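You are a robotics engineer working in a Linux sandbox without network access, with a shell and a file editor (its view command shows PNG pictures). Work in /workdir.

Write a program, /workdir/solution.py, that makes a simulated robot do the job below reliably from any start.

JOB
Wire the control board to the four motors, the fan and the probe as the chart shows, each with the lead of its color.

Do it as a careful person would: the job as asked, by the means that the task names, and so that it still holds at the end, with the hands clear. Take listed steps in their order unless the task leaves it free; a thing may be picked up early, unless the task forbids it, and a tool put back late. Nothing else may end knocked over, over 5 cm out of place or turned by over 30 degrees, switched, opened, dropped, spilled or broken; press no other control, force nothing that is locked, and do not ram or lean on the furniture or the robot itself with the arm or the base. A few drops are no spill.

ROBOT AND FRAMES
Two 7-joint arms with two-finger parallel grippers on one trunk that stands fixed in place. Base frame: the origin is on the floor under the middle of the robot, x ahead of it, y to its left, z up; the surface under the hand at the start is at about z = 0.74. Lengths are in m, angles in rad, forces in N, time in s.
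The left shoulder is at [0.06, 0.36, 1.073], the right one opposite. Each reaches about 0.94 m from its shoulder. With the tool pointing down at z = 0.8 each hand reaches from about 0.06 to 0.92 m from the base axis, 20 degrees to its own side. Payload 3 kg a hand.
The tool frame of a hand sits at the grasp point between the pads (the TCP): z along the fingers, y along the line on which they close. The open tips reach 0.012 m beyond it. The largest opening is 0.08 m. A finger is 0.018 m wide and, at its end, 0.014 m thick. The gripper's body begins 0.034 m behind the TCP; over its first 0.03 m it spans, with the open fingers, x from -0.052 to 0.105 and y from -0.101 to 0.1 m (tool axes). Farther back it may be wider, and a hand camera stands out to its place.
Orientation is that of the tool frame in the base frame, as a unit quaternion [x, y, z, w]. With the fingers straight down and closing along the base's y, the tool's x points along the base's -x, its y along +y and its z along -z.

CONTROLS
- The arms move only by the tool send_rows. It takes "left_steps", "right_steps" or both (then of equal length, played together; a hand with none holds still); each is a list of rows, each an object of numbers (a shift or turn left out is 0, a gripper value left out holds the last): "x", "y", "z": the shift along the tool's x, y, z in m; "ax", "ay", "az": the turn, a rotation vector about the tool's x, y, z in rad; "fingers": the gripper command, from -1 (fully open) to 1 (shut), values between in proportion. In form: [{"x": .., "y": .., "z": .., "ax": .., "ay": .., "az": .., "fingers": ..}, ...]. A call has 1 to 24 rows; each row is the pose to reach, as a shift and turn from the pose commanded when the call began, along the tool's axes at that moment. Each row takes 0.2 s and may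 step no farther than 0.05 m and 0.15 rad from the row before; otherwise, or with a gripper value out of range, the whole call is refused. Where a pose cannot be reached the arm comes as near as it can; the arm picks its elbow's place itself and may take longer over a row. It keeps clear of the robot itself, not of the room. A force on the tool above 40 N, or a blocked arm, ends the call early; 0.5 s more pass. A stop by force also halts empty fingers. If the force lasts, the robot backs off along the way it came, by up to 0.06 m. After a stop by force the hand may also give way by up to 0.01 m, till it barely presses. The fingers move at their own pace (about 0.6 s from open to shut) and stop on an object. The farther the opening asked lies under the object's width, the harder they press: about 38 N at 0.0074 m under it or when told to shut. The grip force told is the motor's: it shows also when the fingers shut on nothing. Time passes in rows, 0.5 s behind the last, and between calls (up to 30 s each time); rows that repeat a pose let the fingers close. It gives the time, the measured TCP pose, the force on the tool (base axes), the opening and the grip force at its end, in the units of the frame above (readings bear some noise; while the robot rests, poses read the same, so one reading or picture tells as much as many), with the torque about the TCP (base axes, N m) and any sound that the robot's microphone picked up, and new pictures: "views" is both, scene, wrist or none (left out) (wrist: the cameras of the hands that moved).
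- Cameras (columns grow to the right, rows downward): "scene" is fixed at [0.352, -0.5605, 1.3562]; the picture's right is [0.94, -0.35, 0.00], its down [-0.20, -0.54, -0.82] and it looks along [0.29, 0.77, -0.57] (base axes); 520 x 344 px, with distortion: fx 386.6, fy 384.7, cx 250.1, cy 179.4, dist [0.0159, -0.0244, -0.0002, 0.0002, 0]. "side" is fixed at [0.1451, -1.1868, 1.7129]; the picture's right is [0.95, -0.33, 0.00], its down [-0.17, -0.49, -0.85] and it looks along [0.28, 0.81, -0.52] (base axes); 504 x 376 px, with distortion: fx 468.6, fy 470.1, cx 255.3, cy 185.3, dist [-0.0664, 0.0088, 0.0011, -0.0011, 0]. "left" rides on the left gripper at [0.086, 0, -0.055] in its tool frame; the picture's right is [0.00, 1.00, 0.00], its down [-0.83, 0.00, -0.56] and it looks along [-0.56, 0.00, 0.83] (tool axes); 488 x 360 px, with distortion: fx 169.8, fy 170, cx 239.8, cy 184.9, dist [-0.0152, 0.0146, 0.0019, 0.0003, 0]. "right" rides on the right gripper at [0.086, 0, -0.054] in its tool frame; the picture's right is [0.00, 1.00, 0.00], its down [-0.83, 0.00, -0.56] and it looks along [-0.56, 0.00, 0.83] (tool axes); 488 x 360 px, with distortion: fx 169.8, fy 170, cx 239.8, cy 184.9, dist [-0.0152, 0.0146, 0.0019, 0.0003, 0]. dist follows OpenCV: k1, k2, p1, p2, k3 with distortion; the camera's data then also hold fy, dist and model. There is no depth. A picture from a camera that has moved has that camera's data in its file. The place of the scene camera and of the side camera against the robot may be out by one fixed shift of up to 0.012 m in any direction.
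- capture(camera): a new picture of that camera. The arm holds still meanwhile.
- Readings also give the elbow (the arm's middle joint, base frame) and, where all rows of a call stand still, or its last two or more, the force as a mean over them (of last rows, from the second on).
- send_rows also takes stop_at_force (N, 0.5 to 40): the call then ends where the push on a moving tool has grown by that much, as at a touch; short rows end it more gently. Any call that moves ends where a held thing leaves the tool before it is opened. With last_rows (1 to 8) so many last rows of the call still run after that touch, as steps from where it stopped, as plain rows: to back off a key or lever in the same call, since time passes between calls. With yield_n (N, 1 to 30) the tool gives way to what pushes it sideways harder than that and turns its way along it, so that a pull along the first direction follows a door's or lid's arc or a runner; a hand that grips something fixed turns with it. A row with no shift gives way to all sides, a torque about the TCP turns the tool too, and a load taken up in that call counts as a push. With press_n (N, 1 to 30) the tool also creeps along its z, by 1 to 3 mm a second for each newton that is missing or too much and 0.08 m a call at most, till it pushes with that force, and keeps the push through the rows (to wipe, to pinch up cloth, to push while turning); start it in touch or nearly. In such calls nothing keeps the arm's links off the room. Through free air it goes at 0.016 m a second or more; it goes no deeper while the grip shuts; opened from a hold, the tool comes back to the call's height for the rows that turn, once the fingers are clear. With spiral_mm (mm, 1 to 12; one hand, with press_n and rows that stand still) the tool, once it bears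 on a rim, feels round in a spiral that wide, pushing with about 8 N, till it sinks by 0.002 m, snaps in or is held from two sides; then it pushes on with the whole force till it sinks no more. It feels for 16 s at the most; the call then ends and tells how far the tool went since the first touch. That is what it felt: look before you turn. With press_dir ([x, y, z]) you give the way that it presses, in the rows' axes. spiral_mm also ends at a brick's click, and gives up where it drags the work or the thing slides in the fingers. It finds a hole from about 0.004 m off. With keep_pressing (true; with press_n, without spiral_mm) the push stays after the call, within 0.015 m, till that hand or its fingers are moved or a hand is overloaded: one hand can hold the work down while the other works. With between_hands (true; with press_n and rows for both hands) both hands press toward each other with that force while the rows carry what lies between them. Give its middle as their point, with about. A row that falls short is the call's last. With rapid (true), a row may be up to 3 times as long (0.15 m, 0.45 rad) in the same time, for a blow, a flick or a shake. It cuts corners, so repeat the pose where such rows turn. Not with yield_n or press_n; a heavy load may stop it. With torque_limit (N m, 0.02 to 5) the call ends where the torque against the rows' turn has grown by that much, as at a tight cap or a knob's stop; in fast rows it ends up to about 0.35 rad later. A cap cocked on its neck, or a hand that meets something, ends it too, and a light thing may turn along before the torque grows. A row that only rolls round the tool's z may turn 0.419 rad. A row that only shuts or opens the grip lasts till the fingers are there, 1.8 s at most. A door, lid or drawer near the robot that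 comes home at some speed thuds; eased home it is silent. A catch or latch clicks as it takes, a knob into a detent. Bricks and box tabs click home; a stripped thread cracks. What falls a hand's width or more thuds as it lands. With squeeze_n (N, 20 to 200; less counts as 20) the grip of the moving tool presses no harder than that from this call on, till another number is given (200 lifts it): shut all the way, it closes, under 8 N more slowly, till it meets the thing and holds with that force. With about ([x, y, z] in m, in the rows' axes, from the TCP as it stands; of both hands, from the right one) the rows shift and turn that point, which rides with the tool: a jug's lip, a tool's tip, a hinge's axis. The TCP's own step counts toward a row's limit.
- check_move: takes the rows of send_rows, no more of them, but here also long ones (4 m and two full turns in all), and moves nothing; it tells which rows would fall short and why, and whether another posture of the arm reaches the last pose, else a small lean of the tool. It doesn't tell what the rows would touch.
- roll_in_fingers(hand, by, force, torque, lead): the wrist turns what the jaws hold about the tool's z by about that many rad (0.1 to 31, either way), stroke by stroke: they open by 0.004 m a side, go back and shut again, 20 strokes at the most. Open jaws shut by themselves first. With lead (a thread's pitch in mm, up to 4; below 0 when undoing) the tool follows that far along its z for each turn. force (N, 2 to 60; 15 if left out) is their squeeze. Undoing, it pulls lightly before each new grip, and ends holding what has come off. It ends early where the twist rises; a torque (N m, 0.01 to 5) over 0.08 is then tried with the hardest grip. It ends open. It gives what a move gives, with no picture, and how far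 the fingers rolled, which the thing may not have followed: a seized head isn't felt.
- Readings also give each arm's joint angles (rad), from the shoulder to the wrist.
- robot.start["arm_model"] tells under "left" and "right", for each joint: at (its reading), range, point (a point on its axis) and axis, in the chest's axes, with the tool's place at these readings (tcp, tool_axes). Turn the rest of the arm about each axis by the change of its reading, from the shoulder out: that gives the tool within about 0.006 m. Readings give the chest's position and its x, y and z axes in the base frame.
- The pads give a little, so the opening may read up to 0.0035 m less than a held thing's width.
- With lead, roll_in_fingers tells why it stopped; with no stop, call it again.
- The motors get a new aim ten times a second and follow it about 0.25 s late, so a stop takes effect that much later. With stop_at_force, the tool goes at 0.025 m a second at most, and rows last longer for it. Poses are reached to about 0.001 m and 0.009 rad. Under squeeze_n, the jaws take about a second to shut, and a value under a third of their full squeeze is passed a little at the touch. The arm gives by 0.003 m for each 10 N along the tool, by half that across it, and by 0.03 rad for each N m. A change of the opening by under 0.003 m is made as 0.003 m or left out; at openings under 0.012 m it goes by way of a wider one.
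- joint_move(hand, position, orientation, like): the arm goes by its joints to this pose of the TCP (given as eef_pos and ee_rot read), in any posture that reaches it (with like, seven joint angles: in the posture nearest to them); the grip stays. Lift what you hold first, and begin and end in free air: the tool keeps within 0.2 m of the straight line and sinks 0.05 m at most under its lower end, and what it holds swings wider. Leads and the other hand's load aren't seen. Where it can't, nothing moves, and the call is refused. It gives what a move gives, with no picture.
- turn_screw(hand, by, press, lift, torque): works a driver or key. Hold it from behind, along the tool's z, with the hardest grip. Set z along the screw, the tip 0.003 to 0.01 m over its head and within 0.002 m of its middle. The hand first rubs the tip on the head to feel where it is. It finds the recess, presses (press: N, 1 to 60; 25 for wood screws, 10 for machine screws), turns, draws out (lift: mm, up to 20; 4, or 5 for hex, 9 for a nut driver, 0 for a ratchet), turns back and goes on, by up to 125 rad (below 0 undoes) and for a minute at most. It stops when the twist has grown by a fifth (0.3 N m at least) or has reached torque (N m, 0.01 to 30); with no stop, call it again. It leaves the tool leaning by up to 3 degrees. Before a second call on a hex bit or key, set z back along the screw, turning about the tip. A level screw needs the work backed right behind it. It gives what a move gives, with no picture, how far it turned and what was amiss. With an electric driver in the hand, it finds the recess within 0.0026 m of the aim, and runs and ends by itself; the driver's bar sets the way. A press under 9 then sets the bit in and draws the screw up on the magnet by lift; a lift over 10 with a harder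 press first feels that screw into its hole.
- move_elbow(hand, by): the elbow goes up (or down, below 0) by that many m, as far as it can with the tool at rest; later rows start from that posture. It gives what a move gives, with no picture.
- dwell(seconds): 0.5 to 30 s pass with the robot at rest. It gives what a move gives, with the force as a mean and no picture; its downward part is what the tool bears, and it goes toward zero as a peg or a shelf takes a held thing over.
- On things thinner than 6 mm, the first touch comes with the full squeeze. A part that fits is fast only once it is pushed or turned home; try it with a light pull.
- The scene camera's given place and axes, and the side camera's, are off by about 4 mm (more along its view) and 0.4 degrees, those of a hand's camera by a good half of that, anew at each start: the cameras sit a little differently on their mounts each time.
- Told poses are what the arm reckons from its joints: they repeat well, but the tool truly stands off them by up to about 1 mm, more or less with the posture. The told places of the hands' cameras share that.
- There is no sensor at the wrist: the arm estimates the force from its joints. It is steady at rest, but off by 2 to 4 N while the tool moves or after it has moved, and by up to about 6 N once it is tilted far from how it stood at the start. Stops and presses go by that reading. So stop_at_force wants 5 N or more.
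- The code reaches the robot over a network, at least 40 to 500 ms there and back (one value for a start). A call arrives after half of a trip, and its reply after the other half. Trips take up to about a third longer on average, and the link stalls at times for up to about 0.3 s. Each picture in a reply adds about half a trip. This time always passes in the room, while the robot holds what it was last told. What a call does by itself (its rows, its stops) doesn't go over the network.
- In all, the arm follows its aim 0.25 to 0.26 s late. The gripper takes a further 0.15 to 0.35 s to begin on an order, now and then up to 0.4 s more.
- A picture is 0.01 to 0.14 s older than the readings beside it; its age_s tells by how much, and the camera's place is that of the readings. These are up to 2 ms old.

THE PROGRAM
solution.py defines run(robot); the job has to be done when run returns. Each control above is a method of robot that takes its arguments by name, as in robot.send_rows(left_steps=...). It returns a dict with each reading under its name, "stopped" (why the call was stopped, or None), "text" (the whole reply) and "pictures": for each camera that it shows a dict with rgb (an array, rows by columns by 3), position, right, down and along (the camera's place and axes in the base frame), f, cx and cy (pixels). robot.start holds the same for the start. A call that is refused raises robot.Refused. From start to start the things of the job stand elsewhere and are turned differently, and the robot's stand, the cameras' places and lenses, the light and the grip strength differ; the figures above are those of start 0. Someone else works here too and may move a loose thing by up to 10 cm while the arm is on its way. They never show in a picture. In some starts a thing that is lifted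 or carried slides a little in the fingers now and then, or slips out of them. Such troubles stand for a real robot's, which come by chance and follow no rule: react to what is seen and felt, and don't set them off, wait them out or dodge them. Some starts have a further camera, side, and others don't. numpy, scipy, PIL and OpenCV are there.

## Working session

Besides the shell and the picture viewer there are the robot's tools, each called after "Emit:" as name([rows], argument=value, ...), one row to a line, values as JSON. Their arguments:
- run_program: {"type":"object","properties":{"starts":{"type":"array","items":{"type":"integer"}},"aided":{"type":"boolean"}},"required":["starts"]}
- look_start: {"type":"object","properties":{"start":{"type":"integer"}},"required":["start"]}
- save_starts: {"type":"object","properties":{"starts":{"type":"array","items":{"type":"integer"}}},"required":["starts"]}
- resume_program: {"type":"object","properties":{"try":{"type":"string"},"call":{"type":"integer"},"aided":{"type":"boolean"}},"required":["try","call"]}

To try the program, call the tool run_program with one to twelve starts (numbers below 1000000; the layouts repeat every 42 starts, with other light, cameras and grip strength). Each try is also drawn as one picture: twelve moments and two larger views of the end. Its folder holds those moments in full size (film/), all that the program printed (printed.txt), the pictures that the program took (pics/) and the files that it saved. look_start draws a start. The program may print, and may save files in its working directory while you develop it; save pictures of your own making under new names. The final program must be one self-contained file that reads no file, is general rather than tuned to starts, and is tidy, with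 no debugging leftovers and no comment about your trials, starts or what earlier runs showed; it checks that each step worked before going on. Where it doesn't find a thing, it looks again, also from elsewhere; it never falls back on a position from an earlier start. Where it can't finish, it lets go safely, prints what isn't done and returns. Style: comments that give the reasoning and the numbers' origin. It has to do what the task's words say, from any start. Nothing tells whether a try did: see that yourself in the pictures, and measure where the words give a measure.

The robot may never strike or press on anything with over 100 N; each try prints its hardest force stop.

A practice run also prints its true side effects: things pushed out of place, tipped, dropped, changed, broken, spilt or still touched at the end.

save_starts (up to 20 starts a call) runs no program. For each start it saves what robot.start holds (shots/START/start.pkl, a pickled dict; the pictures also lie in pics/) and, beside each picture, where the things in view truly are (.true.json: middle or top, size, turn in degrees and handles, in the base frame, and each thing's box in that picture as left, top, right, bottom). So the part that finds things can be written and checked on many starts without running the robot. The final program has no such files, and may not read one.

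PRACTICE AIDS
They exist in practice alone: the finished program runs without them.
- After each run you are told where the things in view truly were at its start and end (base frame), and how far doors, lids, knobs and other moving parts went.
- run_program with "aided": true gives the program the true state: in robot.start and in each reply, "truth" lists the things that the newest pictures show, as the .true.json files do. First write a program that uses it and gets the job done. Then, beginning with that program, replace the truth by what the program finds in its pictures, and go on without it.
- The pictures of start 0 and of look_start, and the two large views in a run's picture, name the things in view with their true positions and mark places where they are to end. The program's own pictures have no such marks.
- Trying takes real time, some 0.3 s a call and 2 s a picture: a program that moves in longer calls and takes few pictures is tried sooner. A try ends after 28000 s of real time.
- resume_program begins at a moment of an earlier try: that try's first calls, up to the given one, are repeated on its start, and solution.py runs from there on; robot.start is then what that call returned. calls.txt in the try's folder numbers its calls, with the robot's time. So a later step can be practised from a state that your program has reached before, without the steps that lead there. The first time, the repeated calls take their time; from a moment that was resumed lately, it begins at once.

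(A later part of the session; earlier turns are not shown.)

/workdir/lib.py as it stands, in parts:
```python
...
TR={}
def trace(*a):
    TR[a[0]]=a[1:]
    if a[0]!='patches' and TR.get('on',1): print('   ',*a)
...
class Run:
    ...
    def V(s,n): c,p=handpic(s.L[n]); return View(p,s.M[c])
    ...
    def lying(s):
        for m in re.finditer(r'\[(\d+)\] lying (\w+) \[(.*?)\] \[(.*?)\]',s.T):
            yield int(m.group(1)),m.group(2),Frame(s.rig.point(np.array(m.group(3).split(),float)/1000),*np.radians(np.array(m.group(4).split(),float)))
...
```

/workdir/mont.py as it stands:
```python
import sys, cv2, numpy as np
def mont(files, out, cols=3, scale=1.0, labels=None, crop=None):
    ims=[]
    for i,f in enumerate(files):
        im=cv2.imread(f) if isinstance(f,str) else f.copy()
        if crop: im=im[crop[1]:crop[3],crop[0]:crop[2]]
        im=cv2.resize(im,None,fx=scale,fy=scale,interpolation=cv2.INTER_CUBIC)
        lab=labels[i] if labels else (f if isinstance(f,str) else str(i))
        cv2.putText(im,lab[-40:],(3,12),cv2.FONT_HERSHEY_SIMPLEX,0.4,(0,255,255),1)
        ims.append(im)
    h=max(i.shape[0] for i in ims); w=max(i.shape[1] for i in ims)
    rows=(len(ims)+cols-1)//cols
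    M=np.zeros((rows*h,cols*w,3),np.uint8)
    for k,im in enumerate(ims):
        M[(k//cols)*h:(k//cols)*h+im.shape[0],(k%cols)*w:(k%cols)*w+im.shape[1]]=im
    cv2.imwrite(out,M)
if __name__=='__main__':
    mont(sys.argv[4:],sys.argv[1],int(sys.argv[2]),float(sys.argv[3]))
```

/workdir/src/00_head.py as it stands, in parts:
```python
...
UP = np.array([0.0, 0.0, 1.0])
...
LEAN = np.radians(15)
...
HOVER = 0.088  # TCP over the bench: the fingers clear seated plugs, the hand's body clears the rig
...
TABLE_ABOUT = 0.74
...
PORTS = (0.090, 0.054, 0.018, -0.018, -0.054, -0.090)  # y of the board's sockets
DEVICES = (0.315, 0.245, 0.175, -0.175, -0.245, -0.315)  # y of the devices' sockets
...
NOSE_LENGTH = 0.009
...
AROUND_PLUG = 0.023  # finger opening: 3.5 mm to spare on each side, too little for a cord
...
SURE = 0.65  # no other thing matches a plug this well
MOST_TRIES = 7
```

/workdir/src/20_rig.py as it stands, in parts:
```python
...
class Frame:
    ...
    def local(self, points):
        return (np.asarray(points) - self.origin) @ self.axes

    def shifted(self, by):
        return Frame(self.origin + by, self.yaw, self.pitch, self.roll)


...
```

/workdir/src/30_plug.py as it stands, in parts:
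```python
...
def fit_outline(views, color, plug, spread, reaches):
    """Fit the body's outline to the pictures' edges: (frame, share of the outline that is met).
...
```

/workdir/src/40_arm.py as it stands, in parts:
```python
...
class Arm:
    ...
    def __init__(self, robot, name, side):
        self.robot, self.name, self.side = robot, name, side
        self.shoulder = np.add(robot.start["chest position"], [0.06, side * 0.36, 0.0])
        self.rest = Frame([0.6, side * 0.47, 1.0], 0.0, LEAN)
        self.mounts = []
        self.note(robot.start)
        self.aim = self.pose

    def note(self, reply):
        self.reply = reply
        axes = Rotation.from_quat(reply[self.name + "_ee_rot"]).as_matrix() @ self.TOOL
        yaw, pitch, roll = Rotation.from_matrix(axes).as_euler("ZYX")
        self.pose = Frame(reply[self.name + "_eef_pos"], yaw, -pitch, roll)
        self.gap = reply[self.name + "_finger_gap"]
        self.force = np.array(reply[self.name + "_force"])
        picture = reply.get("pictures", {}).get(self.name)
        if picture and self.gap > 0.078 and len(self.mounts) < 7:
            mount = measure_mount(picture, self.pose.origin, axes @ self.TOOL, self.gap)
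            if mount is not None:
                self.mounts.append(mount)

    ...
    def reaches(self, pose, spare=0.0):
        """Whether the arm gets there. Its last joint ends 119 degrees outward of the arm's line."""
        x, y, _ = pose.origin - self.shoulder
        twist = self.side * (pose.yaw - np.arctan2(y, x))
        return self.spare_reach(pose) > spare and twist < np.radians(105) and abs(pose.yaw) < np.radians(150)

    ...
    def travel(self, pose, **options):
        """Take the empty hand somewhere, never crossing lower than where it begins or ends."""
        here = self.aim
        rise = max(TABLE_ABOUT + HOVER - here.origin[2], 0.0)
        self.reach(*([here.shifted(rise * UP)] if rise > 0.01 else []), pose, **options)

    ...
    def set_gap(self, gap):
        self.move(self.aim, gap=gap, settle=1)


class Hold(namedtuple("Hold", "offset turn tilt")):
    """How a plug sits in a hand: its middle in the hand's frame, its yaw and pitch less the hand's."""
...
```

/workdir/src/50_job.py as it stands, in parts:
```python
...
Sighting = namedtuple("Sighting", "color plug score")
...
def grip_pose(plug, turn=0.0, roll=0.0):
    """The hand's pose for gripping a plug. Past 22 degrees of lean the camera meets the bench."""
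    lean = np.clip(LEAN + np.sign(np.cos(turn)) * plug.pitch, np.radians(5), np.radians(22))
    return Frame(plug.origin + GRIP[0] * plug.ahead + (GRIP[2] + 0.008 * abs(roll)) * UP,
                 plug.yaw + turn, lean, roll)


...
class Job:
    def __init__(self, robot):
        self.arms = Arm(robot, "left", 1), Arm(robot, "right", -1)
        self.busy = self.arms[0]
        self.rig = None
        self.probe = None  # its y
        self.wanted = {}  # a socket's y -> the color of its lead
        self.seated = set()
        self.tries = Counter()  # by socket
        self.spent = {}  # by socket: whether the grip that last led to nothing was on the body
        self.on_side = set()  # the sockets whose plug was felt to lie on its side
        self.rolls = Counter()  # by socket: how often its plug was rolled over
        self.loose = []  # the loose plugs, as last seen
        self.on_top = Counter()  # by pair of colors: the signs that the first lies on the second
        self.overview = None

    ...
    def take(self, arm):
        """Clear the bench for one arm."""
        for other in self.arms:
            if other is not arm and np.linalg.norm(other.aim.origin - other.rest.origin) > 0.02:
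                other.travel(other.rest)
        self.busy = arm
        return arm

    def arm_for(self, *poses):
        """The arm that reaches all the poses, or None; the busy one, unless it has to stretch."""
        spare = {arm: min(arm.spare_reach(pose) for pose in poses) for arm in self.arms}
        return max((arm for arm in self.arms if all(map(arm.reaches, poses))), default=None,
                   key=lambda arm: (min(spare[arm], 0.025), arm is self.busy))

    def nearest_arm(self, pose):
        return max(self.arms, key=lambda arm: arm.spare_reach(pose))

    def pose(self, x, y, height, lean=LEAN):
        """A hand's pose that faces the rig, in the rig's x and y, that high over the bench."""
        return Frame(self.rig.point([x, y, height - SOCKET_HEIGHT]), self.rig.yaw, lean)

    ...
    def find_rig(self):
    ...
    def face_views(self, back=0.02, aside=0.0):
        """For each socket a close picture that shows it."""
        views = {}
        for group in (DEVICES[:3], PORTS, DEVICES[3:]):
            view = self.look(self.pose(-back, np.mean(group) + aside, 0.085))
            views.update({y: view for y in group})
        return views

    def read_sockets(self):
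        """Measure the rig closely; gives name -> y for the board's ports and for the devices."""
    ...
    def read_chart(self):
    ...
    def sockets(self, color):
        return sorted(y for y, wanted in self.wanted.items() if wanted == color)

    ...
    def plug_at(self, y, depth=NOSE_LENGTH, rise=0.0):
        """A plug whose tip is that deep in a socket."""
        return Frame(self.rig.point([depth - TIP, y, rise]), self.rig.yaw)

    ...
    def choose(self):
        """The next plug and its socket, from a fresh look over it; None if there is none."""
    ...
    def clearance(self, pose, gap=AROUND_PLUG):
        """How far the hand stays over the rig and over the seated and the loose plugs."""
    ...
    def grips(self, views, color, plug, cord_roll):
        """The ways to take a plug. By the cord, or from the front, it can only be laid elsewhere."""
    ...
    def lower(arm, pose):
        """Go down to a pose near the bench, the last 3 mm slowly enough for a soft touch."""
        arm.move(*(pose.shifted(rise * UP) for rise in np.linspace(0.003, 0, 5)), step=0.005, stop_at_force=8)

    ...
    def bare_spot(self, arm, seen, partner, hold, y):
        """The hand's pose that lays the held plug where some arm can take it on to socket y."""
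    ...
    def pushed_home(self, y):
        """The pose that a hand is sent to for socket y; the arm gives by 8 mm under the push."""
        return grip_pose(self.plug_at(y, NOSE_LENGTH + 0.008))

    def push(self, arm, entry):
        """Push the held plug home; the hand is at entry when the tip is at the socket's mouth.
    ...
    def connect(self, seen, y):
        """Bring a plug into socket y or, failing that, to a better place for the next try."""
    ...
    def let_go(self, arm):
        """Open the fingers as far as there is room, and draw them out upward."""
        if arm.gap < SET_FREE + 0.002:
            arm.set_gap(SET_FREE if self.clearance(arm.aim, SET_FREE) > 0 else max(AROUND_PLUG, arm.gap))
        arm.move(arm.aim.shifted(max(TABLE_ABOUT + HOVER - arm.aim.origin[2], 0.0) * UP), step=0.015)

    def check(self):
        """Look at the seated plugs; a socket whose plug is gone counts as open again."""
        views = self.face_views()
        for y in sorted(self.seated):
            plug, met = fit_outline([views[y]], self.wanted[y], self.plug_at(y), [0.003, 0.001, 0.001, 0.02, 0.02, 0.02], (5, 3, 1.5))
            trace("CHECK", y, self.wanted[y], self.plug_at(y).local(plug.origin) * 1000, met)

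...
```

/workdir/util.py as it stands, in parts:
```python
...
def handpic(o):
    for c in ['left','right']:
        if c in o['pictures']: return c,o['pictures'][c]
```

```bash
cd /workdir && cat src/20_rig.py src/30_plug.py
```

```text
# ------------------------------------------------------------------------ the rig and the chart
class Frame:
    """A place and its axes, to go between a thing's own coordinates and the base frame."""

    def __init__(self, origin, yaw, pitch=0.0, roll=0.0):
        self.origin = np.array(origin, float)
        self.yaw, self.pitch, self.roll = wrap(yaw), pitch, roll
        self.axes = axes_at(yaw, pitch, roll)
        self.ahead = self.axes[:, 0]
        self.numbers = np.r_[self.origin, self.yaw, pitch, roll]

    @classmethod
    def of(cls, numbers):
        return cls(numbers[:3], *numbers[3:])

    def point(self, local):
        return self.origin + np.asarray(local) @ self.axes.T

    def local(self, points):
        return (np.asarray(points) - self.origin) @ self.axes

    def shifted(self, by):
        return Frame(self.origin + by, self.yaw, self.pitch, self.roll)


def find_board(view):
    """The rig's frame, to a few millimetres, from the board's green top; None if not seen."""
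    step = 0.002
    xs, ys = np.arange(0.3, 1.1, step), np.arange(-0.6, 0.8, step)
    top = TABLE_ABOUT + SOCKET_HEIGHT + PCB_MIDDLE[2]
    red, green, blue = (view.at(view.rgb, grid(xs, ys, [top])) + 5).T
    mask = ((green > 1.35 * red) & (green > 1.15 * blue)).reshape(len(xs), -1).astype(np.uint8)
    mask = cv2.morphologyEx(mask, cv2.MORPH_CLOSE, np.ones((9, 9)))  # bridges the heat sinks
    mask = cv2.morphologyEx(mask, cv2.MORPH_OPEN, np.ones((5, 5)))  # drops the green lead
    for outline in cv2.findContours(mask, cv2.RETR_EXTERNAL, cv2.CHAIN_APPROX_NONE)[0]:
        corners = cv2.boxPoints(cv2.minAreaRect(outline))[:, ::-1] * step + [xs[0], ys[0]]
        short, long = sorted(np.diff(corners[:3], axis=0), key=np.linalg.norm)
        if np.allclose([np.linalg.norm(long), np.linalg.norm(short)], PCB_SIZE, atol=0.018):
            yaw = np.arctan(-long[0] / long[1])
            return Frame(np.r_[corners.mean(0), top] - axes_at(yaw) @ PCB_MIDDLE, yaw)
    return None


def face_patch(view, rig, y, z, half_width, half_height, step):
    """A grey picture of part of the socket face, as seen square on."""
    across, down = (np.arange(-round(h / step), round(h / step) + 1) * step
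                    for h in (half_width, half_height))
    points = rig.point(grid([0.0], y - across, z - down))
    return view.at(view.grey, points).reshape(len(across), -1).T.astype(np.float32)


def find_socket(view, rig, y, reach):
    """The middle of the empty socket within reach of y on the face, and how well it matches."""
    step, half = 0.0002, (0.0084, 0.0062)
    across, down = np.meshgrid(*(np.arange(-round(h / step), round(h / step) + 1) * step for h in half))
    outward = np.maximum(np.abs(across) - SOCKET_RIM[0] / 2, np.abs(down) - SOCKET_RIM[1] / 2)
    pixel = np.linalg.norm(rig.point([0, y, 0]) - view.position) / view.focal[0]
    patch = face_patch(view, rig, y, 0.0, half[0] + reach, half[1] + reach, step)
    patch = ndimage.gaussian_filter(patch, 0.4 * pixel / step)
    match = -1.0
    # The board's face is dark and a device's is grey; light may or may not fall into the hole.
    for hole, face in grid([0.1, 0.3], [0.25 if y in PORTS else 0.6]):
        model = np.where(outward < -0.0004, hole, np.where(outward < 0.0004, 1.0, face))
        model = ndimage.gaussian_filter(model, 0.9 * pixel / step, mode="nearest").astype(np.float32)
        match = np.maximum(match, cv2.matchTemplate(patch, model, cv2.TM_CCOEFF_NORMED))
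    row, column = np.unravel_index(match.argmax(), match.shape) - np.array(match.shape) // 2
    return rig.point([0.0, y - column * step, -row * step]), float(match.max())


def fit_rig(rig, sightings):
    """The rig's frame that best explains the (view, y, point) sightings, and their misses in px."""
    def misses(x):
        moved = Frame(rig.origin + x[:3], rig.yaw + x[3])
        return np.concatenate([view.project(moved.point([0, y, 0])) - view.project(point)
                               for view, y, point in sightings])
    # A weak pull to the old frame keeps the fit determined while few sockets are known.
    x = least_squares(lambda x: np.r_[misses(x) / 0.5, x / [0.006, 0.006, 0.004, 0.03]],
                      np.zeros(4), loss="soft_l1", x_scale=1e-3).x
    return Frame(rig.origin + x[:3], rig.yaw + x[3]), np.linalg.norm(misses(x).reshape(-1, 2), axis=1)


def word_shape(patch):
    """Light lettering in a patch, cut to its own box: (whole word, first letter, aspect)."""
    # A light margin that reaches into the patch fills whole rows or columns; letters don't.
    patch = patch - np.maximum(np.percentile(patch, 10, axis=1)[:, None], patch.min(0)[None, :])
    ink = ramp(patch, np.percentile(patch, 25), np.percentile(patch, 99) + 1e-3).astype(np.float32)
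    rows, columns = np.nonzero(ink > 0.5)
    if len(rows) < 20:
        return np.zeros(64 * 16), np.zeros(16 * 16), 1.0
    (top, bottom), (left, right) = (np.percentile(i, [0.3, 99.7]).astype(int) for i in (rows, columns))
    word = ink[top:bottom + 1, left:right + 1]
    shapes = []
    for part, width in ((word, 64), (word[:, :int(0.85 * len(word)) + 1], 16)):
        part = ndimage.gaussian_filter(cv2.resize(part, (width, 16), interpolation=cv2.INTER_AREA), 0.8)
        part = part.ravel() - part.mean()
        shapes.append(part / (np.linalg.norm(part) + 1e-6))
    return shapes[0], shapes[1], word.shape[1] / word.shape[0]


def read_words(patches, words):
    """Which of the words each patch shows, each being used once; None if that is in doubt."""
    models = []
    for word in words:
        canvas = np.zeros((70, 330), np.uint8)
        cv2.putText(canvas, word, (15, 55), cv2.FONT_HERSHEY_SIMPLEX, 1.8, 255, 7, cv2.LINE_AA)
        models.append(word_shape(ndimage.gaussian_filter(canvas.astype(np.float32), 3)))
    likeness = np.array([[a[0] @ b[0] + a[1] @ b[1] - abs(np.log(a[2] / b[2])) for b in models]
                         for a in map(word_shape, patches)])
    rows, chosen = linear_sum_assignment(-likeness)
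    best = likeness[rows, chosen]
    # What is lost by swapping any two answers shows how sure the reading is.
    loss = best[:, None] + best[None, :] - likeness[:, chosen] - likeness[:, chosen].T
    np.fill_diagonal(loss, np.inf)
    trace("read", chosen, best.min(), loss.min())
    return list(chosen) if best.min() > 0.3 and loss.min() > 0.15 else None


def read_labels(rig, views):
    """Name -> y of six sockets, from the labels over them; views holds a view for each y."""
    patches = [face_patch(view, rig, y, LABEL_RISE, 0.017 if y in PORTS else 0.021, 0.0068, 0.0002)
               for y, view in views.items()]
    order = read_words(patches, NAMES)
    return order and {NAMES[i]: y for i, y in zip(order, views)}


def chart_cells(view):
    """The chart's five colored cells from top to bottom: (color, left end, right end) in px."""
    bars = {}
    for color in HUES:
        # Closing fills in the lettering; a cell is a bar some six times as wide as high.
        mask = cv2.morphologyEx((view.masks[color] > 0.3).astype(np.uint8), cv2.MORPH_CLOSE, np.ones((1, 61)))
        bars[color] = []
        for outline in cv2.findContours(mask, cv2.RETR_EXTERNAL, cv2.CHAIN_APPROX_NONE)[0]:
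            left, top, width, height = cv2.boundingRect(outline)
            if width > 40 and height > 4 and width > 3 * height:
                u, v = outline[:, 0].T
                # A hand camera hangs upside down: the chart's left is the picture's right.
                ends = [[u[near].mean(), (v[near].min() + v[near].max()) / 2]
                        for near in (u > left + width - 5, u < left + 4)]
                bars[color].append(np.array(ends))
    if not all(bars.values()):
        return None
    red = max(bars["red"], key=lambda ends: ends[0, 0] - ends[1, 0])
    cells = [(color, *min(found, key=lambda ends: np.abs(ends - red)[:, 0].sum()))
             for color, found in bars.items()]
    return sorted(cells, key=lambda cell: -cell[1][1])


def read_chart(view):
    """The chart's rows as (board port, lead color, device); None if it cannot be read."""
    cells = chart_cells(view)
    if cells is None:
        return None
    ends = np.array([end for cell in cells for end in cell[1:]])

    def patch(to_pixels, row, left, right):
        """Part of a row. Chart units: the color column spans -0.5 to 0.5, rows are 1 apart."""
        across, down = np.arange(left, right, 0.004), np.arange(row - 0.3, row + 0.3, 0.016)
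        uv = cv2.perspectiveTransform(grid(across, down)[None], to_pixels)[0]
        return sample(view.grey, uv).reshape(len(across), -1).T

    # The white cell does not stand out from the sheet. Its row is the one that leaves the others
    # evenly spaced and has a dark port cell beside a light lead cell.
    options = []
    for white in range(6):
        places = np.array([[side, row] for row in range(6) if row != white for side in (-0.5, 0.5)])
        to_pixels = cv2.findHomography(places, ends)[0]
        if to_pixels is not None and np.abs(cv2.perspectiveTransform(places[None], to_pixels)[0] - ends).max() < 3.5:
            light, dark = (np.median(patch(to_pixels, white, *span)) for span in ((-0.45, 0.45), (-1.15, -0.58)))
            options.append((light / (dark + 1), white, to_pixels))
    if not options:
        return None
    _, white, to_pixels = max(options, key=lambda option: option[0])
    colors = [cell[0] for cell in cells]
    colors.insert(white, "white")
    trace("patches", [patch(to_pixels, row, -1.4, 1.5) for row in range(6)])
    ports = read_words([patch(to_pixels, row, -1.17, -0.55) for row in range(6)], NAMES)
    devices = read_words([patch(to_pixels, row, 0.55, 1.19) for row in range(6)], CHART_NAMES)
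    if ports is None or devices is None:
        return None
    return [(NAMES[p], color, NAMES[d]) for p, color, d in zip(ports, colors, devices)]


# ---------------------------------------------------------------------------------------- plugs
def crosses_box(eye, points, low, high, before=np.inf):
    """Whether the sight lines to points pass through a box; with before=1, ahead of the points."""
    with np.errstate(divide="ignore", invalid="ignore"):
        a, b = ((corner - eye) / (points - eye) for corner in (low, high))
    enter, leave = np.minimum(a, b).max(1), np.maximum(a, b).min(1)
    return (enter < leave) & (enter < before)


# Test points in the plug's frame: in the body, just round it, on the nose, the sleeve and the cord.
IN_BODY = np.r_[grid([-12, -6, 0, 6, 12], [-6, 0, 6], [6]), grid([-12, 0, 12], [-6, 6], [-5])] / 1000
ROUND_BODY = np.r_[grid([-12, -4, 4, 12], [-10.5, 10.5], [-7, 8]), grid([-17, 17], [-7.5, 7.5], [-7, 8])] / 1000
ON_NOSE = grid([18, 20.5], [-2.5, 2.5], [3]) / 1000
ON_SLEEVE = grid([-22, -19.5, -17], [0], [1]) / 1000
ON_CORD = grid([-34, -31, -28], [0], [-1]) / 1000


def plug_scores(view, color, origins, yaw):
    """How much a level plug at each origin looks like the picture: 1 is a perfect match."""
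    frame = Frame(origins.mean(0), yaw)
    eye = frame.local(view.position)

    def share(name, local):
        if not len(local):
            return 0.5
        return view.at(view.masks[name], origins[:, None] + local @ frame.axes.T).mean(1)

    def clear(local, margin, before=np.inf):
        return local[~crosses_box(eye, local, -BODY - margin, BODY + margin, before)]

    body = share(color, IN_BODY) - share(color, clear(ROUND_BODY, 0.001))
    nose = share("white", clear(ON_NOSE, 0.0005, 1))
    sleeve = share("black", clear(ON_SLEEVE, 0.0005, 1))
    return 0.55 * body + 0.12 * nose + 0.2 * sleeve + 0.13 * share(color, ON_CORD)


def match_plug(views, color, near):
    """The level plug close to a point that matches the views best: (score, frame)."""
    def search(plug, step, turns, rises=(0.0,)):
        steps = np.arange(-2, 3) * step
        sight = views[0].position - plug.origin
        origins = plug.origin + grid(steps, steps, rises) @ [[1, 0, 0], [0, 1, 0], sight / sight[2]]
        yaws = plug.yaw + np.radians(turns)
        scores = np.mean([[plug_scores(view, color, origins, yaw) for yaw in yaws] for view in views], axis=0)
        turn, place = np.unravel_index(scores.argmax(), scores.shape)
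        return scores.max(), Frame(origins[place], yaws[turn])

    rises = (0.0, 0.004, 0.008, 0.013, 0.018) if len(views) > 1 else (0.0,)  # it may lie on other leads
    rough = search(Frame(near, 0.0), 0.004, np.arange(0, 360, 15), rises)[1]
    # The rough steps may miss the thin parts that tell front from back, so both ways are tried.
    better = search(rough, 0.0015, np.r_[-12:13:4, 168:193:4])[1]
    return search(better, 0.0006, (-3, 0, 3))


def in_sight(view, points, margin=0):
    """Whether points show in the part of a hand's picture that its fingers never cover."""
    u, v = np.moveaxis(view.project(points), -1, 0)
    return (u > margin) & (u < view.grey.shape[1] - 1 - margin) & (v > margin) & (v < FINGER_ROW - margin)


def find_plugs(view, rig, color, seated):
    """The loose plugs of that color on the bench as (score, frame), best first."""
    step = 0.003
    xs, ys = np.arange(-BENCH_DEPTH, 0.08, step), np.arange(-0.62, 0.62, step)
    local = grid(xs, ys, [BODY[2] - SOCKET_HEIGHT])
    points = rig.point(local)
    usable = in_sight(view, points) & ((local[:, 0] < 0) | (np.abs(local[:, 1]) > PLANK[1]))
    for plug in seated:
        usable &= ~crosses_box(plug.local(view.position), plug.local(points), -BODY - 0.002, BODY + 0.002)
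    cover = np.zeros(len(points))
    cover[usable] = view.at(view.masks[color], points[usable])
    # Blurred by 5 mm, a 16 mm body keeps 0.85 of its color and a 4 mm cord only a third.
    cover = ndimage.gaussian_filter(cover.reshape(len(xs), -1), 0.005 / step).ravel()
    found = []
    for _ in range(8):
        if cover.max() < 0.5:
            break
        near = points[cover.argmax()]
        cover[np.linalg.norm(points - near, axis=1) < 0.018] = 0
        found.append(match_plug([view], color, near))
    plugs = []
    for score, frame in sorted(found, key=lambda item: -item[0]):
        if score > 0.2 and all(np.linalg.norm(frame.origin - other.origin) > 0.014 for _, other in plugs):
            plugs.append((score, frame))
    return plugs


def crossings(view, rig, upper, lower):
    """How much shows one lead crossing over another, where it cuts a gap into a straight stretch."""
    points = rig.point(grid(np.arange(-BENCH_DEPTH, -0.02, 0.002), np.arange(-0.5, 0.5, 0.002),
                            [2 * CORD_RADIUS - SOCKET_HEIGHT]))
    points = points[in_sight(view, points, 20)]
    points = points[view.at(view.masks[upper], points) > 0.8]
    lines = np.array([np.outer(np.arange(0.006, 0.025, 0.003), unit(angle)) for angle in np.arange(0, np.pi, 0.1)])
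    before, after = (view.at(view.masks[lower], points[:, None, None] + side * lines).mean(2) for side in (-1, 1))
    return np.sum(np.minimum(before, after).max(1) > 0.6)


def box_outline(eye, low, high, count):
    """Points on the edges that bound a box as seen from eye, each with its edge's direction."""
    middle, half = np.add(low, high) / 2, np.subtract(high, low) / 2
    rows = []
    for k in range(3):
        i, j = (k + 1) % 3, (k + 2) % 3
        for a, b in grid([-1, 1], [-1, 1]):
            if (a * (eye - middle)[i] > half[i]) != (b * (eye - middle)[j] > half[j]):
                for t in np.linspace(-0.8, 0.8, count):
                    point = middle.copy()
                    point[[i, j, k]] += a * half[i], b * half[j], t * half[k]
                    rows.append(np.r_[point, np.eye(3)[k]])
    return np.array(rows)


def plug_outline(eye, color):
    """The outline of what shows the plug's color, in its frame: (points, directions)."""
    body = (EDGE_ROUNDING - BODY, BODY - EDGE_ROUNDING)
    rows = box_outline(eye, *body, 6)
    if color == "white":  # the light grey nose does not stand out from this body
        nose = box_outline(eye, *NOSE_BOX, 3)
        rows = np.r_[rows[~crosses_box(eye, rows[:, :3], *NOSE_BOX)], nose[~crosses_box(eye, nose[:, :3], *body)]]
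    rows = rows[~crosses_box(eye, rows[:, :3], *SLEEVE_BOX)]
    return rows[:, :3], rows[:, 3:]


def find_edges(view, color, plug, reach):
    """A plug's outline within reach pixels of where it should be.

    Gives points on it (plug frame), the edge's pixel and normal for each, and which were seen.
    """
    local, directions = plug_outline(plug.local(view.position), color)
    uv = view.project(plug.point(local))
    normals = (view.project(plug.point(local + 0.001 * directions)) - uv)[:, ::-1] * [1, -1]
    normals /= np.linalg.norm(normals, axis=1, keepdims=True) + 1e-9
    normals *= np.sign(((uv - view.project(plug.origin)) * normals).sum(1))[:, None]
    steps = np.arange(-reach, reach + 0.01, 0.125)

    def profile(image, offset):
        return sample(image, uv[:, None] + (steps[:, None] + offset) * normals[:, None])

    # An edge is a jump in the picture with the plug's color inside it and not outside.
    mask = view.masks[color]
    jump = np.linalg.norm(profile(view.balanced, 0.75) - profile(view.balanced, -0.75), axis=2)
    leaves = profile(mask, -2.0) * (1 - np.minimum(profile(mask, 2.0), profile(mask, 3.5)))
    strength = ndimage.gaussian_filter1d(jump, 4, axis=1) * ramp(leaves, 0.1, 0.5)
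    return local, uv + steps[strength.argmax(1), None] * normals, normals, strength.max(1) > 0.08


def fit_outline(views, color, plug, spread, reaches):
    """Fit the body's outline to the pictures' edges: (frame, share of the outline that is met).

    The plug is where it is said to be, give or take spread (along, across, up, yaw, pitch, roll);
    reaches lists how many pixels to search in each round.
    """
    def frame_of(x):
        return Frame.of(plug.numbers + np.r_[axes_at(plug.yaw) @ x[:3], x[3:]])

    def misses(x):
        frame = frame_of(x)
        return np.concatenate([((view.project(frame.point(local)) - pixels) * normals).sum(1)[seen]
                               for view, (local, pixels, normals, seen) in zip(views, edges)])

    x = np.zeros(6)
    for reach in reaches:
        edges = [find_edges(view, color, frame_of(x), reach) for view in views]
        x = least_squares(lambda x: np.r_[misses(x) / 0.7, x / spread], x, loss="soft_l1", x_scale=spread).x
    return frame_of(x), np.sum(np.abs(misses(x)) < 1.2) / sum(len(edge[0]) for edge in edges)


def refine_lying(views, color, plug):
    """A loose plug, which may lie askew on other leads."""
    return fit_outline(views, color, plug, [0.002, 0.002, 0.002, 0.1, 0.08, 0.08], (3.5, 2.5, 1.5))


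def refine_held(view, color, plug):
    """A plug between the pads, which leave it free only to slide and tip."""
    return fit_outline([view], color, plug, [0.001, 0.0006, 0.002, 0.02, 0.05, 0.005], (7, 4, 2))


def cord_in_fingers(view, color, hand):
    """Whether another lead runs between the fingers: on its way out it covers a pad or the plug."""
    spots = grid([-PAD_CORNER[0]], np.arange(-0.0145, 0.0146, 0.0005), np.arange(-0.007, 0.013, 0.0005))
    low = spots[:, 2] < 0.002
    for name in set(COLORS) - {color}:
        # Higher up only the pads count, and not for white, since their tops may shine.
        used = low if name == "white" else low | (np.abs(spots[:, 1]) > BODY[1])
        if view.at(view.masks[name], hand.point(spots[used])).sum() > 80:  # 5 mm of cord
            return True
    return False


def follow_cord(views, color, plug):
    """The first 8 cm of a plug's cord, as frames 5 mm apart that point along it to the plug.

    The cord is stiff enough for that stretch to be an arc; the one that the views show is taken.
    """
    step = 0.005
    length = np.arange(1, 17) * step
    arcs = grid(np.arange(-0.3, 0.31, 0.05), np.arange(-30, 31, 1.0), np.arange(-0.2, 0.31, 0.05))
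    turn, bend, slope = arcs.T[..., None]
    yaws = plug.yaw + turn + bend * length
    x, y, z = plug.point([SLEEVE_END, 0, 0])
    points = np.stack([x - step * np.cumsum(np.cos(yaws), 1), y - step * np.cumsum(np.sin(yaws), 1),
                       np.maximum(z + slope * length, TABLE_ABOUT + CORD_RADIUS)], -1)
    shows = np.mean([view.at(ndimage.gaussian_filter(view.masks[color], 1.5), points) for view in views], 0)
    best = shows.sum(1).argmax()
    return [Frame(point, yaw) for point, yaw, seen in zip(points[best], yaws[best], shows[best]) if seen > 0.4]


def in_other_leads(views, color, points):
    """Which points lie in a lead of another color: all views that see them show it there."""
    seen = np.array([in_sight(view, points) for view in views])
    taken = np.zeros(len(points), bool)
    for name in set(COLORS) - {color}:
        shows = np.array([view.at(view.masks[name], points) > 0.3 for view in views])
        taken |= (shows | ~seen).all(0)
    return taken & (seen.sum(0) > 1)


def cord_course(one, other):
    """About where the cord between two plugs runs: a cubic curve of the cord's length."""
    t = np.linspace(0, 1, 40)[:, None]
    a, b = (plug.point([SLEEVE_END, 0, 0]) for plug in (one, other))
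    for pull in np.arange(0.3, 0.0, -0.01):
        curve = ((1 - t) ** 3 * a + 3 * (1 - t) ** 2 * t * (a - pull * one.ahead)
                 + 3 * (1 - t) * t ** 2 * (b - pull * other.ahead) + t ** 3 * b)
        if np.linalg.norm(np.diff(curve, axis=0), axis=1).sum() < CORD_LENGTH:
            break
    return curve
```

```bash
cd /workdir && cat tr.py tr2.sh sh.py lib.py; ls; nproc
```

```text
import sys,re,glob
# tr.py run[_start] [all] : one line per attempt; only the troubled ones unless 'all'
for a in sys.argv[1:]:
    if not a[0].isdigit(): continue
    r=a.split('_')
    for d in sorted(glob.glob(f'runs/{int(r[0]):03d}_start{r[1] if len(r)>1 else "*"}')):
        print('==',d); cur=[]; out=[cur]
        for l in open(d+'/trace.txt'):
            m=re.match(r'\[(\d+)\] +(.*)',l)
            if not m: out.append([l.rstrip()+' SNAG']); continue
            n,t=m.groups(); t=re.sub(r' +',' ',t).replace('[ ','[').replace(' ]',']')
            if t.startswith(('scan','read','cost','tuck','CHECK')) or 'changed by as much' in t or "['heard: snap']" in t: continue
            if t.startswith(('CONNECT','RESULT','CHECK')): cur=[]; out.append(cur)
            if t.startswith('push 16 False') and float(t.split('[')[1].split()[0])>2: continue
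            if t.startswith('landing'): t='land '+re.findall(r'\[([^\[\]]*)\]',t)[0]
            if t.startswith(('lying','put')): t=re.sub(r'\[[^\]]*\]',lambda m:re.sub(r'\.\d*','',m.group()),t)
            if t=='grip True 0.0' or re.match(r'gap 0.01(5[0-4]?|49)$',t) or t=='cords 0 0': continue
            t=t.replace('CONNECT ','').replace('the force on the tool passed its limit','').replace(' (the readings are from after the stop); the commanded pose is now the measured one','').replace('False','F').replace('True','T')
            cur.append((f'{n}:' if t.startswith(('lying','held','left','right','SNAG')) else '')+t[:200])
        for c in out:
            s=' | '.join(c)
            if 'all' in sys.argv or 'RESULT' in s or ('res' not in sys.argv and ('SNAG' in s or 'stopped' in s or 'reach' in s or s.count('held')>1)): print(s)
python tr.py "$@" all | sed 's/socket \[[^]]*\]//; s/held \[[^]]*\]/held/; s/push [0-9]* T \[[^]]*\]/OK/; s/another cord is caught between the fingers/CAUGHT/; s/lying [a-z]* //; s/SNAG [a-z]* /!/' | grep -v '^rig' | grep -E '==|put|!|stopped|reach|gap|RESULT|push|SNAG' | cut -c1-${W:-230}
import sys,glob,cv2
from util import *
from mont import mont
# sh.py cols scale [crop=l,t,r,b] run_start:a-b,c ...   -> tmp/m.png
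cols,sc=int(sys.argv[1]),float(sys.argv[2]); ims=[];lab=[];crop=None
for a in sys.argv[3:]:
    if a.startswith('crop='): crop=eval(a[5:]); continue
    r,ns=a.split(':'); r,s=r.split('_'); L=readlog(f'runs/{int(r):03d}_start{s}')
    for q in ns.split(','):
        lo,hi=(max(L)-int(q[1:]),max(L)) if q[0]=='e' else (int(q.split('-')[0]),int(q.split('-')[-1]))
        for n in range(lo,hi+1):
            if n in L and handpic(L[n]): c,p=handpic(L[n]); ims.append(p['rgb'][::-1,::-1,::-1].copy()); lab.append(f'{r}_{s} {n} {c[0]}')
mont(ims,'tmp/m.png',cols,sc,labels=lab,crop=crop); print(len(ims))
import glob
from util import load,readlog,handpic,save,pickle,json
from mont import mont
for _f in sorted(glob.glob('/workdir/src/*.py')): exec(compile(open(_f).read(),_f,'exec'))
np.set_printoptions(precision=2,suppress=True,linewidth=170)
def pose(o,c): return np.array(o[c+'_eef_pos']),Rotation.from_quat(o[c+'_ee_rot']).as_matrix()
TR={}
def trace(*a):
    TR[a[0]]=a[1:]
    if a[0]!='patches' and TR.get('on',1): print('   ',*a)
import itertools,time
def draw(im,v,fr,col=(0,255,255),Z=1,o=(0,0),half=None):
    half=BODY if half is None else half
    V=grid([-1,1],[-1,1],[-1,1])*half
    uv=(v.project(fr.point(np.r_[V,[[0,0,0.007],[TIP,0,0.004]]]))-o+.5)*Z-.5
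    P=lambda i:tuple(np.round(uv[i]).astype(int).tolist())
    for i in range(8):
        for j in range(i):
            if bin(i^j).count('1')==1: cv2.line(im,P(i),P(j),col,1)
    cv2.line(im,P(8),P(9),col,1)
def zoom(v,fr,Z=3,r=40,txt=''):
    o=np.round(v.project(fr.origin)).astype(int)-r
    im=cv2.getRectSubPix(np.ascontiguousarray(v.pixels[:,:,::-1]),(2*r,2*r),(float(o[0]+r-.5),float(o[1]+r-.5)))
    im=cv2.resize(im,None,fx=Z,fy=Z,interpolation=cv2.INTER_CUBIC); draw(im,v,fr,Z=Z,o=o)
    return im[::-1,::-1].copy()
def true_plugs(T):
    out=[]
    for t in T:
        if 'plug' in t['name'] and 'white' not in t['name']:
            y=np.radians(t['yaw']+90); out.append((t['name'].split()[0],Frame(t['centre']-0.0045*unit(y),y)))
        if t['name']=='white lead':
            e=np.array(sorted(sorted(t['corners'])[2:],key=lambda c:c[1])); d=e[1]-e[0]; y=np.arctan2(-d[0],d[1])
            out+=[('white',Frame(q+0.0198*unit(y),y)) for q in e]
    return out
import re,functools
class Run:
    def __init__(s,name):
        r,st=name.split('_'); s.d=f'runs/{int(r):03d}_start{st}'; s.L=L=readlog(s.d); s.T=open(s.d+'/trace.txt').read(); s.M={}
        for c in ['left','right']:
            m=[]
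            for n,o in L.items():
                if len(m)<7 and c in o['pictures'] and o[c+'_finger_gap']>0.078:
                    k=measure_mount(o['pictures'][c],*pose(o,c),o[c+'_finger_gap'])
                    if k is not None: m.append(k)
            s.M[c]=np.median(m,0)
        m=re.search(r'rig \[(.*?)\] (\S+)',s.T); s.rig=Frame(np.array(m.group(1).split(),float)/1000,float(m.group(2)))
    def V(s,n): c,p=handpic(s.L[n]); return View(p,s.M[c])
    def hand(s,n):
        p,R=pose(s.L[n],handpic(s.L[n])[0]); y,pi,r=Rotation.from_matrix(R@np.diag([-1,1,-1])).as_euler('ZYX'); return Frame(p,y,-pi,r)
    def lying(s):
        for m in re.finditer(r'\[(\d+)\] lying (\w+) \[(.*?)\] \[(.*?)\]',s.T):
            yield int(m.group(1)),m.group(2),Frame(s.rig.point(np.array(m.group(3).split(),float)/1000),*np.radians(np.array(m.group(4).split(),float)))
    def held(s):
        for m in re.finditer(r'\[(\d+)\] (CONNECT (\w+) (\S+)|held)',s.T):
            if m.group(3): c=m.group(3); y=min(PORTS+DEVICES,key=lambda k:abs(k-float(m.group(4))))
            else: yield int(m.group(1)),c,y
def color_at(R,n):
    return [m.group(2) for m in re.finditer(r'\[(\d+)\] CONNECT (\w+)',R.T) if int(m.group(1))<n][-1]
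def runs(*rs): return [f"{r}_{d.split('start')[1]}" for r in rs for d in sorted(glob.glob(f'runs/{int(r):03d}_start*')) if 'rig [' in open(d+'/trace.txt').read()]
def lifts(R):
    for n,o in R.L.items():
        if n and handpic(o) and 0.0125<o[handpic(o)[0]+'_finger_gap']<0.0165 and R.hand(n).origin[2]>0.79: yield n,color_at(R,n)
from multiprocessing import Pool
def pmap(f,xs):
    with Pool() as p: return sum(p.map(f,xs),[])
ba0.py
base0.py
build.py
devlog.py
lib.py
mont.py
pics
runs
sh.py
shots
show.py
solution.py
src
start0
t_elbow.py
t_fit.py
t_held.py
t_occ.py
t_plug.py
t_rig.py
t_top.py
t_trap.py
t_trap2.py
tmp
tr.py
tr.sh
tr2.sh
util.py
2
```

```bash
cd /workdir && python - <<'EOF'
s=open('src/50_job.py').read()
i=s.index('    def check(self):')
s=s[:i]+'''    # ---- checking
    def shortfalls(self, aside):
        """By socket, how far its plug stands out; a plug that does not show there is left out."""
        views = self.face_views(aside=aside)
        shortfalls = {}
        for y in self.seated:
            home = self.plug_at(y)
            plug, met = refine_seated(views[y], self.wanted[y], home)
            trace("CHECK", y, self.wanted[y], home.local(plug.origin) * 1000, met)
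            if met > 0.3:
                shortfalls[y] = -home.local(plug.origin)[0]
        return shortfalls

    def press_home(self, y, shortfall):
        """Push again on a plug that stands out of its socket."""
        grip = grip_pose(self.plug_at(y, NOSE_LENGTH - shortfall))
        arm = self.take(self.arm_for(self.pushed_home(y)) or self.nearest_arm(grip))
        trace("PRESS SNAG", y, shortfall)
        arm.travel(grip.shifted((TABLE_ABOUT + HOVER - grip.origin[2]) * UP), gap=AROUND_PLUG)
        self.lower(arm, grip)
        arm.set_gap(0.0)
        self.push(arm, grip_pose(self.plug_at(y, 0.0)))
        self.let_go(arm)

    def check(self):
        """Look at the seated plugs; a socket whose plug is gone counts as open again."""
        # Plugs that are home read within 1.5 mm. One that doesn't is looked at from other sides.
        shortfalls = dict.fromkeys(self.seated, np.inf)
        for aside in (0.0, 0.03, -0.03):
            if max(shortfalls.values(), default=0.0) > 0.002:
                shortfalls.update({y: min(out, shortfalls[y]) for y, out in self.shortfalls(aside).items()})
        self.seated = {y for y, out in shortfalls.items() if out < NOSE_LENGTH}
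        for y in sorted(self.seated):
            if shortfalls[y] > 0.002:
                self.press_home(y, shortfalls[y])

    # ---- the whole job
    def read_task(self):
        self.find_rig()
        rows = self.read_chart()
        ports, devices = self.read_sockets()
        self.probe = devices["PROBE"]
        for port, color, device in rows:
            self.wanted[ports[port]] = self.wanted[devices[device]] = color
            self.names.update({ports[port]: f"board port {port}", devices[device]: f"device {device}"})

    def step(self):
        """Do what comes next; False once there is nothing more to do."""
        if not self.wanted:
            self.read_task()
        choice = len(self.seated) < len(self.wanted) and self.choose()
        if choice:
            self.tries[choice[1]] += 1
            self.connect(*choice)
            self.let_go(self.busy)
        count = len(self.seated)
        if not choice or any(arm.heard_pop for arm in self.arms):
            for arm in self.arms:
                arm.heard_pop = False
            self.check()
        return bool(choice) or len(self.seated) < count

    def run(self):
        try:
            for _ in range(MOST_STEPS):
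                try:
                    if not self.step():
                        break
                except Snag as snag:
                    print(f"Trying again: {snag}.")
                    with suppress(Snag):
                        self.let_go(self.busy)
        finally:
            with suppress(Snag):
                self.let_go(self.busy)
                self.take(None)
        trace("RESULT", len(self.seated), sum(self.tries.values()), self.busy.reply["time"])
        if not self.wanted:
            print("Not done: nothing is wired, as the chart or the sockets could not be read.")
        for y in self.wanted.keys() - self.seated:
            print(f"Not done: the {self.wanted[y]} lead is not in {self.names[y]}.")


def run(robot):
    Job(robot).run()
'''
s=s.replace('''        self.seated = set()
''','''        self.names = {}  # by socket
        self.seated = set()
''',1)
open('src/50_job.py','w').write(s)

s=open('src/30_plug.py').read()
s=s.replace('''def cord_in_fingers(''','''def refine_seated(view, color, plug):
    """A plug in a socket, which leaves it free only to stand out."""
    return fit_outline([view], color, plug, [0.003, 0.001, 0.001, 0.02, 0.02, 0.02], (5, 3, 1.5))


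def cord_in_fingers(''',1)
open('src/30_plug.py','w').write(s)

s=open('src/40_arm.py').read()
s=s.replace('''        self.mounts = []
''','''        self.mounts = []
        self.heard_pop = False  # the sound of a plug that is pulled out
''',1)
s=s.replace('''        self.reply = reply
''','''        self.reply = reply
        self.heard_pop |= "pop" in reply.get("text", "")
''',1)
open('src/40_arm.py','w').write(s)

s=open('src/00_head.py').read()
s=s.replace("MOST_TRIES = 7\n","MOST_TRIES = 7\nMOST_STEPS = 60\n")
open('src/00_head.py','w').write(s)
s=open('tr.py').read()
s=s.replace("n,t=m.groups();","n,t=m.groups(); t=t.replace('Trying again:','SNAG x');")
open('tr.py','w').write(s)
EOF
python build.py && python - <<'EOF'
import os; os.chdir('/workdir')
from lib import *
TR['on']=0
R=Run('10_0')
print([ (n,[l for l in o.get('text','').split('\n') if 'pop' in l]) for n,o in R.L.items() if 'pop' in o.get('text','')])
print(R.L[0].get('text','')[:300])
# dry check of grips / bare_spot
class Rb: start=R.L[0]; Refused=Exception
J=Job(Rb); J.rig=R.rig; J.probe=-0.315
for c,p,d in zip(['red','yellow','green','blue','orange','white'],PORTS,DEVICES): J.wanted[p]=J.wanted[d]=c
for n,c,pl in list(R.lying())[:4]:
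    views=[R.V(k) for k in range(n-2,n+1)]
    arm=J.arms[0] if handpic(R.L[n])[0]=='left' else J.arms[1]
    t=time.time()
    g=[x for x in J.grips(views,c,pl,0.0) if arm.reaches(x.pose,-.002) and J.clearance(x.pose,x.gap)>0]
    b=min(g,key=lambda x:x.cost); t1=time.time()
    print(n,c,len(g),b.cost,b.on_body,min([x.cost for x in g if not x.on_body],default=None),t1-t)
    J.overview=R.V(n-3); arm.aim=b.pose
    TR['on']=1
    J.bare_spot(arm,Sighting(c,pl,1),pl.shifted([0,-.1,0]),Hold(b.pose.local(pl.origin),0,-LEAN),J.sockets(c)[1]); print(R.rig.local(pl.origin),time.time()-t1)
    TR['on']=0
EOF
```

```text
1322 lines
[]
time: 0.0
left_eef_pos: [0.4785, 0.4415, 1.0864]
left_ee_rot: [0.001, 1.0, 0.0, 0.0]
left_force: [0.0, 0.0, 0.0]
left_ft_torque: [0.0, 0.0, 0.0]
left_finger_gap: 0.08
left_finger_force: 0.0
left_joint angles: [-0.218, -0.38, 0.023, 2.429, 0.009, 1.093, -0.201]
left_elbow: [0.021, 0.3492, 1.397]
righ
14 red 143 0.0 True 1.439754726904725 0.2047896385192871
    put [-123.8   278.82  -12.  ] 17.18873385392461 0.17352375164395215
[-0.14  0.25 -0.02] 0.6386740207672119
29 red 123 0.0 True 1.4398434526255566 0.1751866340637207
    put [-83.24 222.21 -12.  ] -34.37746770784945 0.21234523324518748
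[-0.11  0.18 -0.02] 0.6376190185546875
43 green 174 0.0 True 1.4401525819633325 0.17741036415100098
    put [-82.43  48.34 -12.  ] 34.3774677078493 0.2620877199605548
[-0.12  0.   -0.02] 0.6499443054199219
58 green 154 0.0 True 1.4399391240517325 0.17707061767578125
    put [-163.54   98.9   -12.  ] 17.18873385392461 0.16988326155244213
[-0.15  0.06 -0.02] 0.6500880718231201
```

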